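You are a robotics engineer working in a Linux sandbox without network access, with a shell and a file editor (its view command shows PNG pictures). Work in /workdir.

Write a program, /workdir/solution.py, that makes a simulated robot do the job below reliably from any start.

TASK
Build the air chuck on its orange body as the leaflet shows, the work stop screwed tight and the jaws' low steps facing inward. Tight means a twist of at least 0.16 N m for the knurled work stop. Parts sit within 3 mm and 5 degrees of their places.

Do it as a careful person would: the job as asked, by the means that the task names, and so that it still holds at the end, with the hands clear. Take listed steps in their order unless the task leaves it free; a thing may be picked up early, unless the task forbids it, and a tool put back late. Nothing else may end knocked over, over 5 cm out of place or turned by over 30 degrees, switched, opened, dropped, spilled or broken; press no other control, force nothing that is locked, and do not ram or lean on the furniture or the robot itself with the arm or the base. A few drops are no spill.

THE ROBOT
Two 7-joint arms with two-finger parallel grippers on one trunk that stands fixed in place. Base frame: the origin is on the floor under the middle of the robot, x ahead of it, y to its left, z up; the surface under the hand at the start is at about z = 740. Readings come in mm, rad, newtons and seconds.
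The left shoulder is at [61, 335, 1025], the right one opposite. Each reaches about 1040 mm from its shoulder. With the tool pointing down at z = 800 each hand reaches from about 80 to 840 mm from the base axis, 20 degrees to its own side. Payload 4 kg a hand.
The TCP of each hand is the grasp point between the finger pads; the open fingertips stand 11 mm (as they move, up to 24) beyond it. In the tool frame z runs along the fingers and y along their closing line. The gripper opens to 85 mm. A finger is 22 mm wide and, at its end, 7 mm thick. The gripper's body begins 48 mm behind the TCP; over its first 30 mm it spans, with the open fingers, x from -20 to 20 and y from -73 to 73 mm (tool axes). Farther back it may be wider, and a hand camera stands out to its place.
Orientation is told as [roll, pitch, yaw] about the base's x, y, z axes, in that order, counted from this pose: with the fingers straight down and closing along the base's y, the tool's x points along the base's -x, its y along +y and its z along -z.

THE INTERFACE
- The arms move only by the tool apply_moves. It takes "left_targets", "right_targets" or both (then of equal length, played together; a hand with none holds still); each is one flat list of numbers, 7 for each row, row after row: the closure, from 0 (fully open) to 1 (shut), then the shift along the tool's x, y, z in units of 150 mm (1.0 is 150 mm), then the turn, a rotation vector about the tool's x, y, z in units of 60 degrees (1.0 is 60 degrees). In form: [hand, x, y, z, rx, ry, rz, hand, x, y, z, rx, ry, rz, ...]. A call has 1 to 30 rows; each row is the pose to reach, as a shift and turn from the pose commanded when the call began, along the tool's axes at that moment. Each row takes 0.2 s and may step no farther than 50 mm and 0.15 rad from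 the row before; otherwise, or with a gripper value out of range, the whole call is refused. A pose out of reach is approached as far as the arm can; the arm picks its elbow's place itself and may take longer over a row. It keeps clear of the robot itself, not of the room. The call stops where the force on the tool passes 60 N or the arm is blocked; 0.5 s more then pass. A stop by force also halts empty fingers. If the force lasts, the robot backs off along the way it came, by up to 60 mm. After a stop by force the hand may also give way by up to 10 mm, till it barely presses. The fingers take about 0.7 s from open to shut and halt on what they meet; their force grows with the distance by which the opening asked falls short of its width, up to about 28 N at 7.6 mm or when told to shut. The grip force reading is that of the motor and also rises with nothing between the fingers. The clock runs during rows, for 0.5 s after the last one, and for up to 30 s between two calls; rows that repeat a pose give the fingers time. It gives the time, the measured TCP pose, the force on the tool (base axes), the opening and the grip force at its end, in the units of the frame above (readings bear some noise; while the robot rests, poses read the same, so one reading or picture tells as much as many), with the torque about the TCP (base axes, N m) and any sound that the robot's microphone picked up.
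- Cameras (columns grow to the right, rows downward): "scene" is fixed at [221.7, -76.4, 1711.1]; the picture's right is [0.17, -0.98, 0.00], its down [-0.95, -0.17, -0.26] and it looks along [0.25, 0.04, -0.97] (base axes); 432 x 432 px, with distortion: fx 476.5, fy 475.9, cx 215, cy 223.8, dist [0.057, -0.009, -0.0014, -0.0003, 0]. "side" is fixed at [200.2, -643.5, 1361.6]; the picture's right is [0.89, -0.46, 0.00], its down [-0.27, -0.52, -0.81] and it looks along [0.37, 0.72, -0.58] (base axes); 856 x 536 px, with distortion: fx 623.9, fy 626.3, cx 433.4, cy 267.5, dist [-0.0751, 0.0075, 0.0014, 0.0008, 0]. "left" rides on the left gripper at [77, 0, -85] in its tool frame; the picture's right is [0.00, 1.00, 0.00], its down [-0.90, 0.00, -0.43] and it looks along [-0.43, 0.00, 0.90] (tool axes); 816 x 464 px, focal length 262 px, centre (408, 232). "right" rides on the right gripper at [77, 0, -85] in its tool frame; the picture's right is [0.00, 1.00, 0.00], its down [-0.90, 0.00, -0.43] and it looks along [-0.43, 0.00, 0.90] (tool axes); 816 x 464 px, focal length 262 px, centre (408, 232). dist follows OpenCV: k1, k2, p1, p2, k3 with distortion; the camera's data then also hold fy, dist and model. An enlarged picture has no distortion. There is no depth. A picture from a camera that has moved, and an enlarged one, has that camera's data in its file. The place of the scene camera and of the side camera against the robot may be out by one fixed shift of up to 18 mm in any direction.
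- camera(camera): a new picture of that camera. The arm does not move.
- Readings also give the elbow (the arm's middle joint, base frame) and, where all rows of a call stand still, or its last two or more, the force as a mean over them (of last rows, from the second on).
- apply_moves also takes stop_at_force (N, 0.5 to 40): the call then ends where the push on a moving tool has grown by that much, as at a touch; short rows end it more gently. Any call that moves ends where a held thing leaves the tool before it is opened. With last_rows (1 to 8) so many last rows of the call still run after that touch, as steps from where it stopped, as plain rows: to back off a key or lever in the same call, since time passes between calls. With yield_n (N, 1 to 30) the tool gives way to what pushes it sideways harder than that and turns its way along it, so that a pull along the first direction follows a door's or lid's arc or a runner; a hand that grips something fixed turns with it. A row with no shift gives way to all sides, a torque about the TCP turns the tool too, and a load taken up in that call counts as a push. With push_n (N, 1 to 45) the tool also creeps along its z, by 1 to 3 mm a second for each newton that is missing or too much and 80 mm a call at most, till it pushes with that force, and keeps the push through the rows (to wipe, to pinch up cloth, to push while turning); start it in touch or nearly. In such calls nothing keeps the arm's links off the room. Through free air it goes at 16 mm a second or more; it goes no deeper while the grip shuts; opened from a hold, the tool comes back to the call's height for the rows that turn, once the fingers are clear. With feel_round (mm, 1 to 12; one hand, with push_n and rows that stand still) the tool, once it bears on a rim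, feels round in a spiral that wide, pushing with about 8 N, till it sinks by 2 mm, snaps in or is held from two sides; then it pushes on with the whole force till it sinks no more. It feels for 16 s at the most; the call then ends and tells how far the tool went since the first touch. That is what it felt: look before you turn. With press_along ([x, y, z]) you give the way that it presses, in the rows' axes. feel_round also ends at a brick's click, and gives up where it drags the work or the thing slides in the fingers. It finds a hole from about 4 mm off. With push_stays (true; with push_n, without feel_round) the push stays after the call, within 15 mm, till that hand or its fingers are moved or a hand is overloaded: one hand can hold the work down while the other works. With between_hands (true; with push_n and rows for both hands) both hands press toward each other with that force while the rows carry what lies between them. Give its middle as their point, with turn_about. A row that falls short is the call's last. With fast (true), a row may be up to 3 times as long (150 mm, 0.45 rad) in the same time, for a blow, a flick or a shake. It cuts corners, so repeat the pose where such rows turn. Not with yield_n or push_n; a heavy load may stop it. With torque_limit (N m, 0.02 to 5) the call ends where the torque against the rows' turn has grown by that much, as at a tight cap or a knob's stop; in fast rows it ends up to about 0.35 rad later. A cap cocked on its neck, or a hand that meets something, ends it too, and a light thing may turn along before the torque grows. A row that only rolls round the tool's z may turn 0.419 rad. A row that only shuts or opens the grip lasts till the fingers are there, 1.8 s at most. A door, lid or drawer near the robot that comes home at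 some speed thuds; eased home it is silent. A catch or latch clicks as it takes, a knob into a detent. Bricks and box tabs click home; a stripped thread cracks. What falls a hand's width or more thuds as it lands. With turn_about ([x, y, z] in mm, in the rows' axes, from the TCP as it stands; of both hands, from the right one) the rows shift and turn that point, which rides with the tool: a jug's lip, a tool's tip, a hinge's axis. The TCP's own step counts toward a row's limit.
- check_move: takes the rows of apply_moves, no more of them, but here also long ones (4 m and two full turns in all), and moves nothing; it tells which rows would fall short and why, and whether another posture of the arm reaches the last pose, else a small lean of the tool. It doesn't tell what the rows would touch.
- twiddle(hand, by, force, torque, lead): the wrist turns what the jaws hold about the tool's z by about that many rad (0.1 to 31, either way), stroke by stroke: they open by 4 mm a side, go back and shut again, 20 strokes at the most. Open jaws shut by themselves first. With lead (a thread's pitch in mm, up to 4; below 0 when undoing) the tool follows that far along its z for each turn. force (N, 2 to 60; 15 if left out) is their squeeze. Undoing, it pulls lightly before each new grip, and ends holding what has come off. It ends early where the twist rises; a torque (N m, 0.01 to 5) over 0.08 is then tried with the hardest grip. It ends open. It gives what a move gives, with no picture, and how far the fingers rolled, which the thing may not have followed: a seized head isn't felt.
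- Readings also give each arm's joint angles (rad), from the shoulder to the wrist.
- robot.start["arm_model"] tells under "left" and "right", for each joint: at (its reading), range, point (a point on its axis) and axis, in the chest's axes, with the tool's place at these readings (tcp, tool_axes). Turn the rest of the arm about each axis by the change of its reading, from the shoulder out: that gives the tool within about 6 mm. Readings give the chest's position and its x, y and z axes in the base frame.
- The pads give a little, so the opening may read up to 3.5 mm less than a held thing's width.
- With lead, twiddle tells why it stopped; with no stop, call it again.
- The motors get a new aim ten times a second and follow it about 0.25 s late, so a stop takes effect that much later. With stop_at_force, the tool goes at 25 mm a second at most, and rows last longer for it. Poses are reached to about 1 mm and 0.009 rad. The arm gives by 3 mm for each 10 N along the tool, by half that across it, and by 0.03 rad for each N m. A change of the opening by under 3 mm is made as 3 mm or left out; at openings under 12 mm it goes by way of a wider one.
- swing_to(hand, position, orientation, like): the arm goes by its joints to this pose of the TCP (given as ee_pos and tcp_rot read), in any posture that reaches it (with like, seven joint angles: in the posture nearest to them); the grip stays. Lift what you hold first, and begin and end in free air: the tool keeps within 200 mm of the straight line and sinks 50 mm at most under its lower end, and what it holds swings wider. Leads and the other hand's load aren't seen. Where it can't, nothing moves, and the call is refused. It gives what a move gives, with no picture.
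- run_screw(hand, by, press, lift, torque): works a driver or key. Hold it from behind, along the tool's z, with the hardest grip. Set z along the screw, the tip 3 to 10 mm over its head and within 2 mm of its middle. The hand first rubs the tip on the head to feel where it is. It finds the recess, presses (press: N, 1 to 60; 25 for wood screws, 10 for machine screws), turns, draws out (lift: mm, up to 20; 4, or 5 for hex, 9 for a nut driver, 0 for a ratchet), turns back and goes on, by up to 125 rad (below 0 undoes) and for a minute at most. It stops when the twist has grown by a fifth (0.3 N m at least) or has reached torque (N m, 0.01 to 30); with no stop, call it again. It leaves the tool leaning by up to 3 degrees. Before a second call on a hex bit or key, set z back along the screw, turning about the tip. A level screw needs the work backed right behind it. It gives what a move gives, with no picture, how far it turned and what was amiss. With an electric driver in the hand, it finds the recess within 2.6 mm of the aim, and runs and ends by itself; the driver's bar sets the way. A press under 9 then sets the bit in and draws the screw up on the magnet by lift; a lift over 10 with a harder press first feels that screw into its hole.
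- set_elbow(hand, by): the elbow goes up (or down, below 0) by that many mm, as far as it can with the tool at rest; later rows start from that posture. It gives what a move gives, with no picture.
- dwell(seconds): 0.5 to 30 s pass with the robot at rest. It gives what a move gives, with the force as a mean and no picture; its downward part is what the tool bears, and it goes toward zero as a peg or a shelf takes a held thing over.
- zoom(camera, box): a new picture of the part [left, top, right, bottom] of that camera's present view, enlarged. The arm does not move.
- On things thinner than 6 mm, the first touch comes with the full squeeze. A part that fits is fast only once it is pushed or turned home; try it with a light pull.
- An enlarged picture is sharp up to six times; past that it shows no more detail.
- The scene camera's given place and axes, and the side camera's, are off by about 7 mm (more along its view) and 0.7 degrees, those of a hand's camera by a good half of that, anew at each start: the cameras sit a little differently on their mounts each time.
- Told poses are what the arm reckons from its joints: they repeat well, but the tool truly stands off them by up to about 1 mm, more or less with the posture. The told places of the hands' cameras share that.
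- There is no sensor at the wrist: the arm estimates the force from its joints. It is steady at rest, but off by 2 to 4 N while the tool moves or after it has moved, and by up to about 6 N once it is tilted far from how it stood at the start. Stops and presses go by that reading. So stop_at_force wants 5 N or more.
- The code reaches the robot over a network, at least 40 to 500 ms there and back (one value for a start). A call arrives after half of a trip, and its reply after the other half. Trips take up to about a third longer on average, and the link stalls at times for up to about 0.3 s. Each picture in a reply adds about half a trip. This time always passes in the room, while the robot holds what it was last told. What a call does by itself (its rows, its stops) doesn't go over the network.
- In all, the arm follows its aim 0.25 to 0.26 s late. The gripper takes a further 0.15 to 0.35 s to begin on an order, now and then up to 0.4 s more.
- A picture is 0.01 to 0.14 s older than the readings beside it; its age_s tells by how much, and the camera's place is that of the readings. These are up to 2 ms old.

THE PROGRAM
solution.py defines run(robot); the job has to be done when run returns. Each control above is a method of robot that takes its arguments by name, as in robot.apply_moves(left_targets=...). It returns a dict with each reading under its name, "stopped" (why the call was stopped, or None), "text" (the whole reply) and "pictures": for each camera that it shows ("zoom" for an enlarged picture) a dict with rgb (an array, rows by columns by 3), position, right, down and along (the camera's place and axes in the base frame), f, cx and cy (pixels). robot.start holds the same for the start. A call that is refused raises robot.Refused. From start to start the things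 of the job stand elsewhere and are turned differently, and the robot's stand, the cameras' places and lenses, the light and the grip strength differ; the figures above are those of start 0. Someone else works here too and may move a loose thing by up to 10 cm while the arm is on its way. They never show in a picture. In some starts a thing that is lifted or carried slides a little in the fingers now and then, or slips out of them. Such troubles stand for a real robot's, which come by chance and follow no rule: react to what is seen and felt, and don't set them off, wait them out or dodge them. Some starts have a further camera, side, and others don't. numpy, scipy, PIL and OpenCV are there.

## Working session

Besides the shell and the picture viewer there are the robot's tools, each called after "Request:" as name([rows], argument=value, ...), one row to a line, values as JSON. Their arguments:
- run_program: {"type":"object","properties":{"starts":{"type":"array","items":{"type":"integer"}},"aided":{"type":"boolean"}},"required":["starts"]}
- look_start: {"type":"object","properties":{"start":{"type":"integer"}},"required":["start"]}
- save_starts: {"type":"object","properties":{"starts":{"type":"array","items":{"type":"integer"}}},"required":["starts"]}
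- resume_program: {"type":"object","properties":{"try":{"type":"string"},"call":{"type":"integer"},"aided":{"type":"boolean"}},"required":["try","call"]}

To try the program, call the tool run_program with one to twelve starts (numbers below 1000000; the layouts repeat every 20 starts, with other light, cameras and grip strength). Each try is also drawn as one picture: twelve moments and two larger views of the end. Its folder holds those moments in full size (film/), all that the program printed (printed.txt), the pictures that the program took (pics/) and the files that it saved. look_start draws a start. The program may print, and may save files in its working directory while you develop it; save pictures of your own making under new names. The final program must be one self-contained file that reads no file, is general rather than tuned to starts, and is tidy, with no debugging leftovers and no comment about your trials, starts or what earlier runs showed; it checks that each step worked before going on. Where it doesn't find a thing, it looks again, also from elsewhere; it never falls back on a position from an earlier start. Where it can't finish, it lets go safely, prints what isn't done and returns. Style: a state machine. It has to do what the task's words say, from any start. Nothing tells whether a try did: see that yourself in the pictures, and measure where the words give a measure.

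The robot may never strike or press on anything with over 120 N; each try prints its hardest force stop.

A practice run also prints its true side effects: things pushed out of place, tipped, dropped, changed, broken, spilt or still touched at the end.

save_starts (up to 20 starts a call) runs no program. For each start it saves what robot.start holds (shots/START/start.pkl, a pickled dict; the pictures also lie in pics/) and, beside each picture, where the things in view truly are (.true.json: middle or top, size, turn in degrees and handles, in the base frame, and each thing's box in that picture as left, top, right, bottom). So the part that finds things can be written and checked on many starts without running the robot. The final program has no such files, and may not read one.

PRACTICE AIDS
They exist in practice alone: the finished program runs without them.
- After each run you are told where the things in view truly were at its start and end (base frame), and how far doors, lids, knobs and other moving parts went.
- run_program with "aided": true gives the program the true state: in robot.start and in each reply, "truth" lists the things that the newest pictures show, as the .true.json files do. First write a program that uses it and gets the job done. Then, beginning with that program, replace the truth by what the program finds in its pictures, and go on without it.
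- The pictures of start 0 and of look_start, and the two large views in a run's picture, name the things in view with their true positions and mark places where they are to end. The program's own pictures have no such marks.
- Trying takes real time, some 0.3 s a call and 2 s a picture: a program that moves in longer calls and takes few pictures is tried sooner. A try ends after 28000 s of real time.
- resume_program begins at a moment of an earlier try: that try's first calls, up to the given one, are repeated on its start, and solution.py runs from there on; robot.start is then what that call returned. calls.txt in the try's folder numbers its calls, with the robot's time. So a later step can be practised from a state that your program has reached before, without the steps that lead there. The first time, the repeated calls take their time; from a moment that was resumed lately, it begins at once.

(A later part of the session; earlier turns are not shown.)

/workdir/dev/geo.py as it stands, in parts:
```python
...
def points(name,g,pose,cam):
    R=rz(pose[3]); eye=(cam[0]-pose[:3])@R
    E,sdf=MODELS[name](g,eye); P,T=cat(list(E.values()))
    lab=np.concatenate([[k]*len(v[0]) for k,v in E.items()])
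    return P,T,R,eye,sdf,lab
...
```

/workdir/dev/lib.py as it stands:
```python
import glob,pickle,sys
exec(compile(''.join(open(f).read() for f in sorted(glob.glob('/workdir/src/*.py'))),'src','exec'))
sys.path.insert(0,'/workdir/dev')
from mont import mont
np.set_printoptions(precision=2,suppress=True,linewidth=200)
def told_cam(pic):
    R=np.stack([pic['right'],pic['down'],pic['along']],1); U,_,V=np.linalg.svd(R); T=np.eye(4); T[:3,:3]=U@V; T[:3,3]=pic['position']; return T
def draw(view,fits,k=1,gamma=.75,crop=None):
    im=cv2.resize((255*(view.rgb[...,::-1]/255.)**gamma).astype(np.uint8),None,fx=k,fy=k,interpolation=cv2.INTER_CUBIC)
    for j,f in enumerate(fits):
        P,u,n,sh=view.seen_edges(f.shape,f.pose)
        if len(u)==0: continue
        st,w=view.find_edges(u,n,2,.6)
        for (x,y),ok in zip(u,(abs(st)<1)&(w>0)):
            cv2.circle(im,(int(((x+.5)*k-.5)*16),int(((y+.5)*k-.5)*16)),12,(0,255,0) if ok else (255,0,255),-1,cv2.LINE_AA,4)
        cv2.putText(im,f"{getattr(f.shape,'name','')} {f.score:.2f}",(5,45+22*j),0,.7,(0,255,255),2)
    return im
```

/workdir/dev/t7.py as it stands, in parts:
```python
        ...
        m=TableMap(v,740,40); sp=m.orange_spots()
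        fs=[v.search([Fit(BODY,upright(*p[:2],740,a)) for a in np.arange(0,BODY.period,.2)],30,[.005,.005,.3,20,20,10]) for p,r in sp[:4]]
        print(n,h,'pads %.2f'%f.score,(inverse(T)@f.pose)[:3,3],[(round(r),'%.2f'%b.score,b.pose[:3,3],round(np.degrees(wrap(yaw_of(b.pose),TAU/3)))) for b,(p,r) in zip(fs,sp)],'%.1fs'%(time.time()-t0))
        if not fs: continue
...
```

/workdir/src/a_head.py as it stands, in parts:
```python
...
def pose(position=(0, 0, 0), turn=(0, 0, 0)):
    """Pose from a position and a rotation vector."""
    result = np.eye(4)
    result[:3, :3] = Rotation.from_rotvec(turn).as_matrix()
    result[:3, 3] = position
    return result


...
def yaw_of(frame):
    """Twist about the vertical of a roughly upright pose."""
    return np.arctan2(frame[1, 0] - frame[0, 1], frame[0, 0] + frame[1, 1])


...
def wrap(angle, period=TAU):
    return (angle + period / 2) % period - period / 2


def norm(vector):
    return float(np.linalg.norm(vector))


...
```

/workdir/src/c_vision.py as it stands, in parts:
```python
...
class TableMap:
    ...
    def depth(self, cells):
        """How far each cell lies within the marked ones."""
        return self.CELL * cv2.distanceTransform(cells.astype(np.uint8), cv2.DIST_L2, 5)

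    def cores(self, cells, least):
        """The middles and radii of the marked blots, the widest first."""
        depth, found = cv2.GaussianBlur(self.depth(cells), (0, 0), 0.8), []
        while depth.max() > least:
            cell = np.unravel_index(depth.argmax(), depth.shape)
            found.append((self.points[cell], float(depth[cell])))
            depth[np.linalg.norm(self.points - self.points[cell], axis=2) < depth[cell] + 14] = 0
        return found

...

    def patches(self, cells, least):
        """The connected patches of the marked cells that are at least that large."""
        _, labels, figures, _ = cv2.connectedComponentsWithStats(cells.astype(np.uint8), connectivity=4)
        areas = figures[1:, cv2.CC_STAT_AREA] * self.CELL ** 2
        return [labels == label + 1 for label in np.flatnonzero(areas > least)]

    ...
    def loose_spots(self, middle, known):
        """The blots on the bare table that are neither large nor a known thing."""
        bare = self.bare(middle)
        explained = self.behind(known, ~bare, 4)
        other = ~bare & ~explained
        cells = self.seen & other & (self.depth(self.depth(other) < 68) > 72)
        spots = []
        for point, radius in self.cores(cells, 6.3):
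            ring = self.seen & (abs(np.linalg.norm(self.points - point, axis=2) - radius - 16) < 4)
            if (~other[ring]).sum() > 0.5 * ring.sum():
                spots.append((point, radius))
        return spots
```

View /workdir/tmp/m.png

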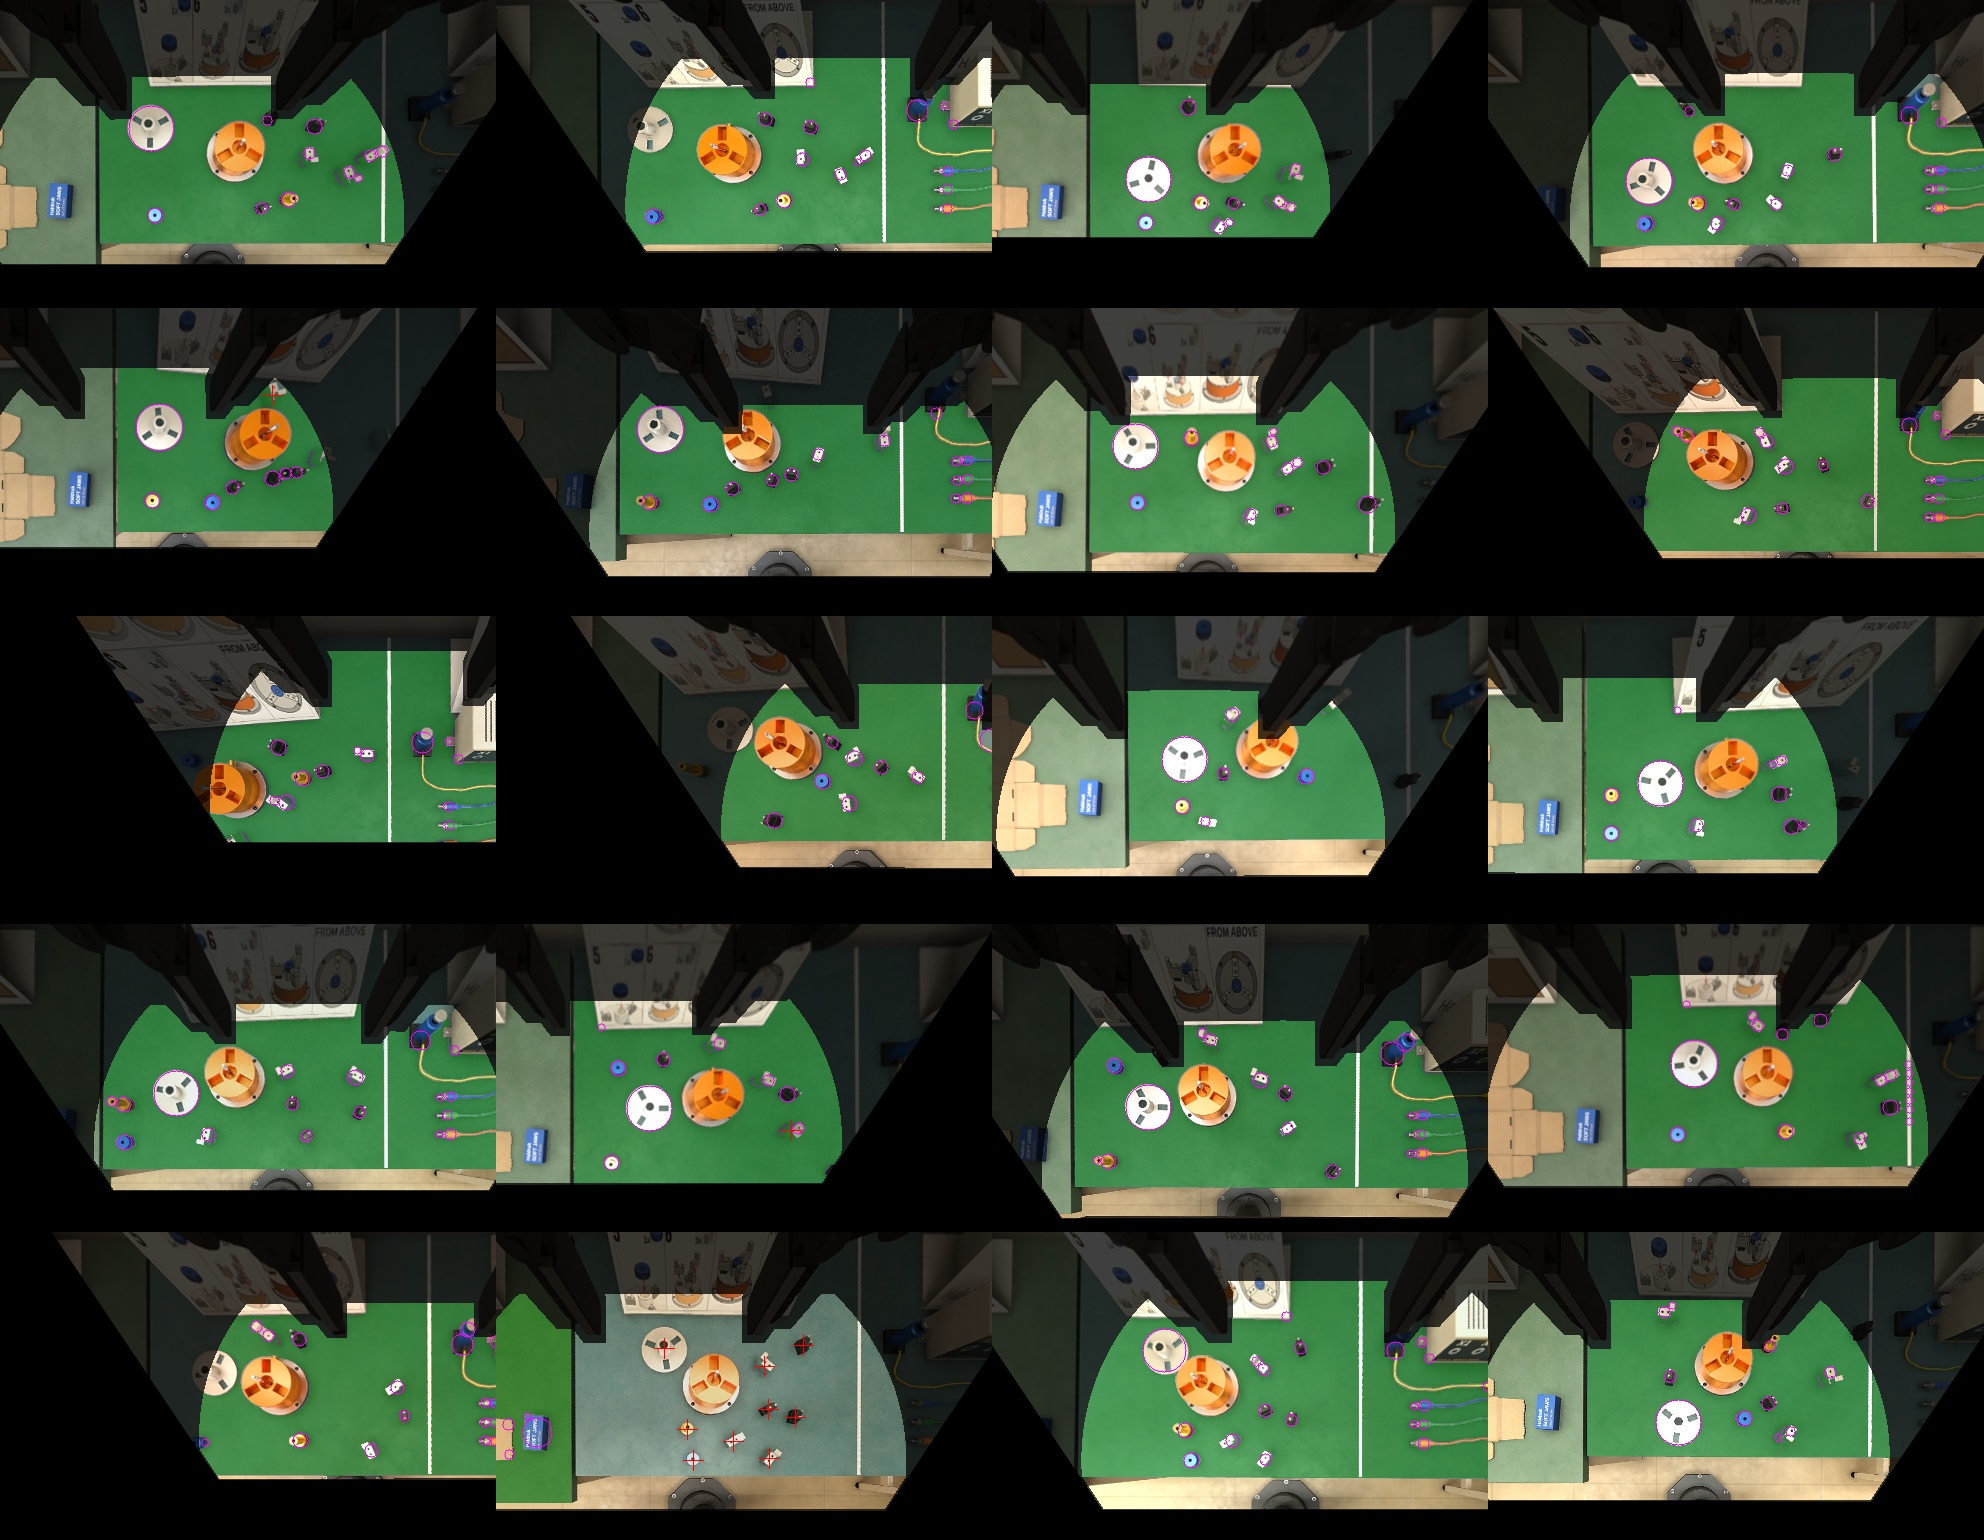

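```bash
cd /workdir && python3 - <<'E'
s=open('src/c_vision.py').read()
i=s.index("    def cores(self"); j=s.index("    def patches(self")
s=s[:i]+'''    def peaks(self, values, least, gap):
        """The points and values of the peaks, the highest first, each gap(value) from the next."""
        values, found = values.copy(), []
        while values.max() > least:
            cell = np.unravel_index(values.argmax(), values.shape)
            found.append((self.points[cell], float(values[cell])))
            values[np.linalg.norm(self.points - self.points[cell], axis=2) < gap(values[cell])] = 0
        return found

    def orange_spots(self):
        red, green, blue = np.moveaxis(self.tones, 2, 0)
        orange = np.clip(np.minimum(red - blue, 4 * (red - green)) - 0.5, 0, 0.8) * self.seen
        return [point for point, _ in self.peaks(cv2.GaussianBlur(orange, (0, 0), 14), 0.06, lambda _: 130)[:3]]

'''+s[j:]
s=s.replace("for point, radius in self.cores(cells, 6.3):","for point, radius in self.peaks(cv2.GaussianBlur(self.depth(cells), (0, 0), 0.8), 6.3, lambda r: r + 14):")
open('src/c_vision.py','w').write(s)
s=open('dev/t7.py').read().replace("for p,r in sp[:4]]","for p in sp]").replace("[(round(r),'%.2f'%b.score,b.pose[:3,3],round(np.degrees(wrap(yaw_of(b.pose),TAU/3)))) for b,(p,r) in zip(fs,sp)]","[('%.2f'%b.score,round(norm(p[:2]-b.pose[:2,3]))) for b,p in zip(fs,sp)]")
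open('dev/t7.py','w').write(s)
E
python3 dev/t7.py
```

```text
0 left pads 0.99 [ 6.88 -4.99 -5.6 ] [('0.96', 9)] 1.1s
0 right pads 0.99 [ 0.41 -0.05  0.88] [('0.96', 7)] 0.6s
1 left pads 0.81 [ 6.41 -0.32 -3.21] [('0.85', 3)] 0.6s
1 right pads 0.86 [-2.75 -4.64  1.67] [('0.93', 9)] 0.6s
2 left pads 0.98 [ 3.02  5.29 -7.2 ] [('0.82', 7)] 0.6s
   miss stepped top jaw (700.0, -61.0, 760.0) 99
2 right pads 0.92 [-1.67 -1.36  7.5 ] [('0.94', 14)] 0.7s
3 left pads 0.85 [-2.98 -0.68 -0.55] [('0.90', 13), ('0.54', 35)] 0.9s
3 right pads 0.91 [-5.9   1.59  5.51] [('0.95', 3), ('0.65', 32)] 0.9s
4 left pads 0.96 [ 2.81 -0.48 -8.77] [('0.93', 27), ('0.26', 7)] 1.1s
   miss stepped top jaw (571.0, -297.0, 760.0) 99
4 right pads 0.91 [ 4.72  2.54 -9.26] [('0.84', 23), ('0.54', 35)] 0.9s
5 left pads 0.96 [-2.56  2.7  -1.64] [('0.96', 42)] 0.6s
   miss chuck cover (643.0, 46.0, 752.0) 99
5 right pads 0.97 [ 1.42 -2.83 -2.75] [('0.92', 10)] 0.6s
6 left pads 0.95 [ 4.99 -1.91 -7.17] [('0.88', 22)] 0.6s
6 right pads 0.98 [-2.21 -1.4   0.4 ] [('0.87', 38)] 0.6s
7 left pads 0.98 [-0.1  -4.39  0.14] [('0.92', 2)] 0.6s
7 right pads 0.96 [-2.86  1.3   2.41] [('0.89', 11)] 0.6s
8 left pads 0.97 [-3.91 -1.47  7.44] [('0.87', 1)] 0.6s
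   miss stepped top jaw (403.0, -119.0, 760.0) 19
8 right pads 0.92 [-2.34  3.07 -0.06] [('0.97', 19)] 0.6s
9 left pads 0.98 [ 1.78  1.56 -4.12] [('0.89', 7)] 0.6s
9 right pads 0.88 [ 2.71 -2.92  0.48] [('0.87', 20)] 0.6s
10 left pads 0.99 [-5.62  1.36  3.99] [('0.94', 18)] 0.5s
10 right pads 0.92 [ 1.44  3.23 -5.7 ] [('0.93', 2)] 0.6s
11 left pads 0.98 [-1.51  1.8  -0.25] [('0.96', 6)] 0.6s
11 right pads 0.94 [-0.42  2.   -2.46] [('0.96', 31)] 0.6s
12 left pads 0.91 [ 1.86  2.09 -4.23] [('0.93', 5)] 0.6s
12 right pads 0.59 [0.51 3.51 3.29] [('0.81', 17)] 0.6s
   miss chuck cover (452.0, 157.0, 752.0) 99
13 left pads 0.96 [ 1.04 -0.26 -2.04] [('0.94', 5)] 0.6s
   miss stepped top jaw (705.0, -222.0, 760.0) 25
13 right pads 0.84 [ 0.33  0.89 -1.57] [('0.84', 16)] 0.6s
14 left pads 0.98 [ 1.1  -0.95  2.82] [('0.94', 11)] 0.6s
14 right pads 0.86 [ 0.73  0.88 -5.58] [('0.94', 9)] 0.6s
15 left pads 0.98 [ 4.13 -1.67 -3.1 ] [('0.94', 6)] 0.6s
15 right pads 0.97 [ 6.02  4.11 -2.16] [('0.91', 9)] 0.6s
16 left pads 0.98 [ 3.94  5.11 -0.46] [('0.93', 11)] 0.6s
16 right pads 0.85 [-1.85  0.7   0.92] [('0.87', 12), ('0.50', 39)] 0.9s
   miss chuck cover (623.0, 293.0, 752.0) 99
17 left pads 0.98 [0.5  0.8  0.05] [('0.92', 15)] 0.6s
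   miss stepped top jaw (432.0, -190.0, 760.0) 18
17 right pads 0.88 [ 2.63  1.38 -3.5 ] [('0.82', 6)] 0.6s
18 left pads 0.96 [-0.76 -0.62 -5.8 ] [('0.85', 5)] 0.6s
18 right pads 0.89 [-1.97 -0.62  1.78] [('0.93', 7)] 0.6s
19 left pads 0.93 [ 4.3   1.03 -4.4 ] [('0.85', 6)] 0.6s
19 right pads 0.70 [  4.82   3.71 -10.4 ] [('0.89', 29)] 0.6s
301 8 189
```

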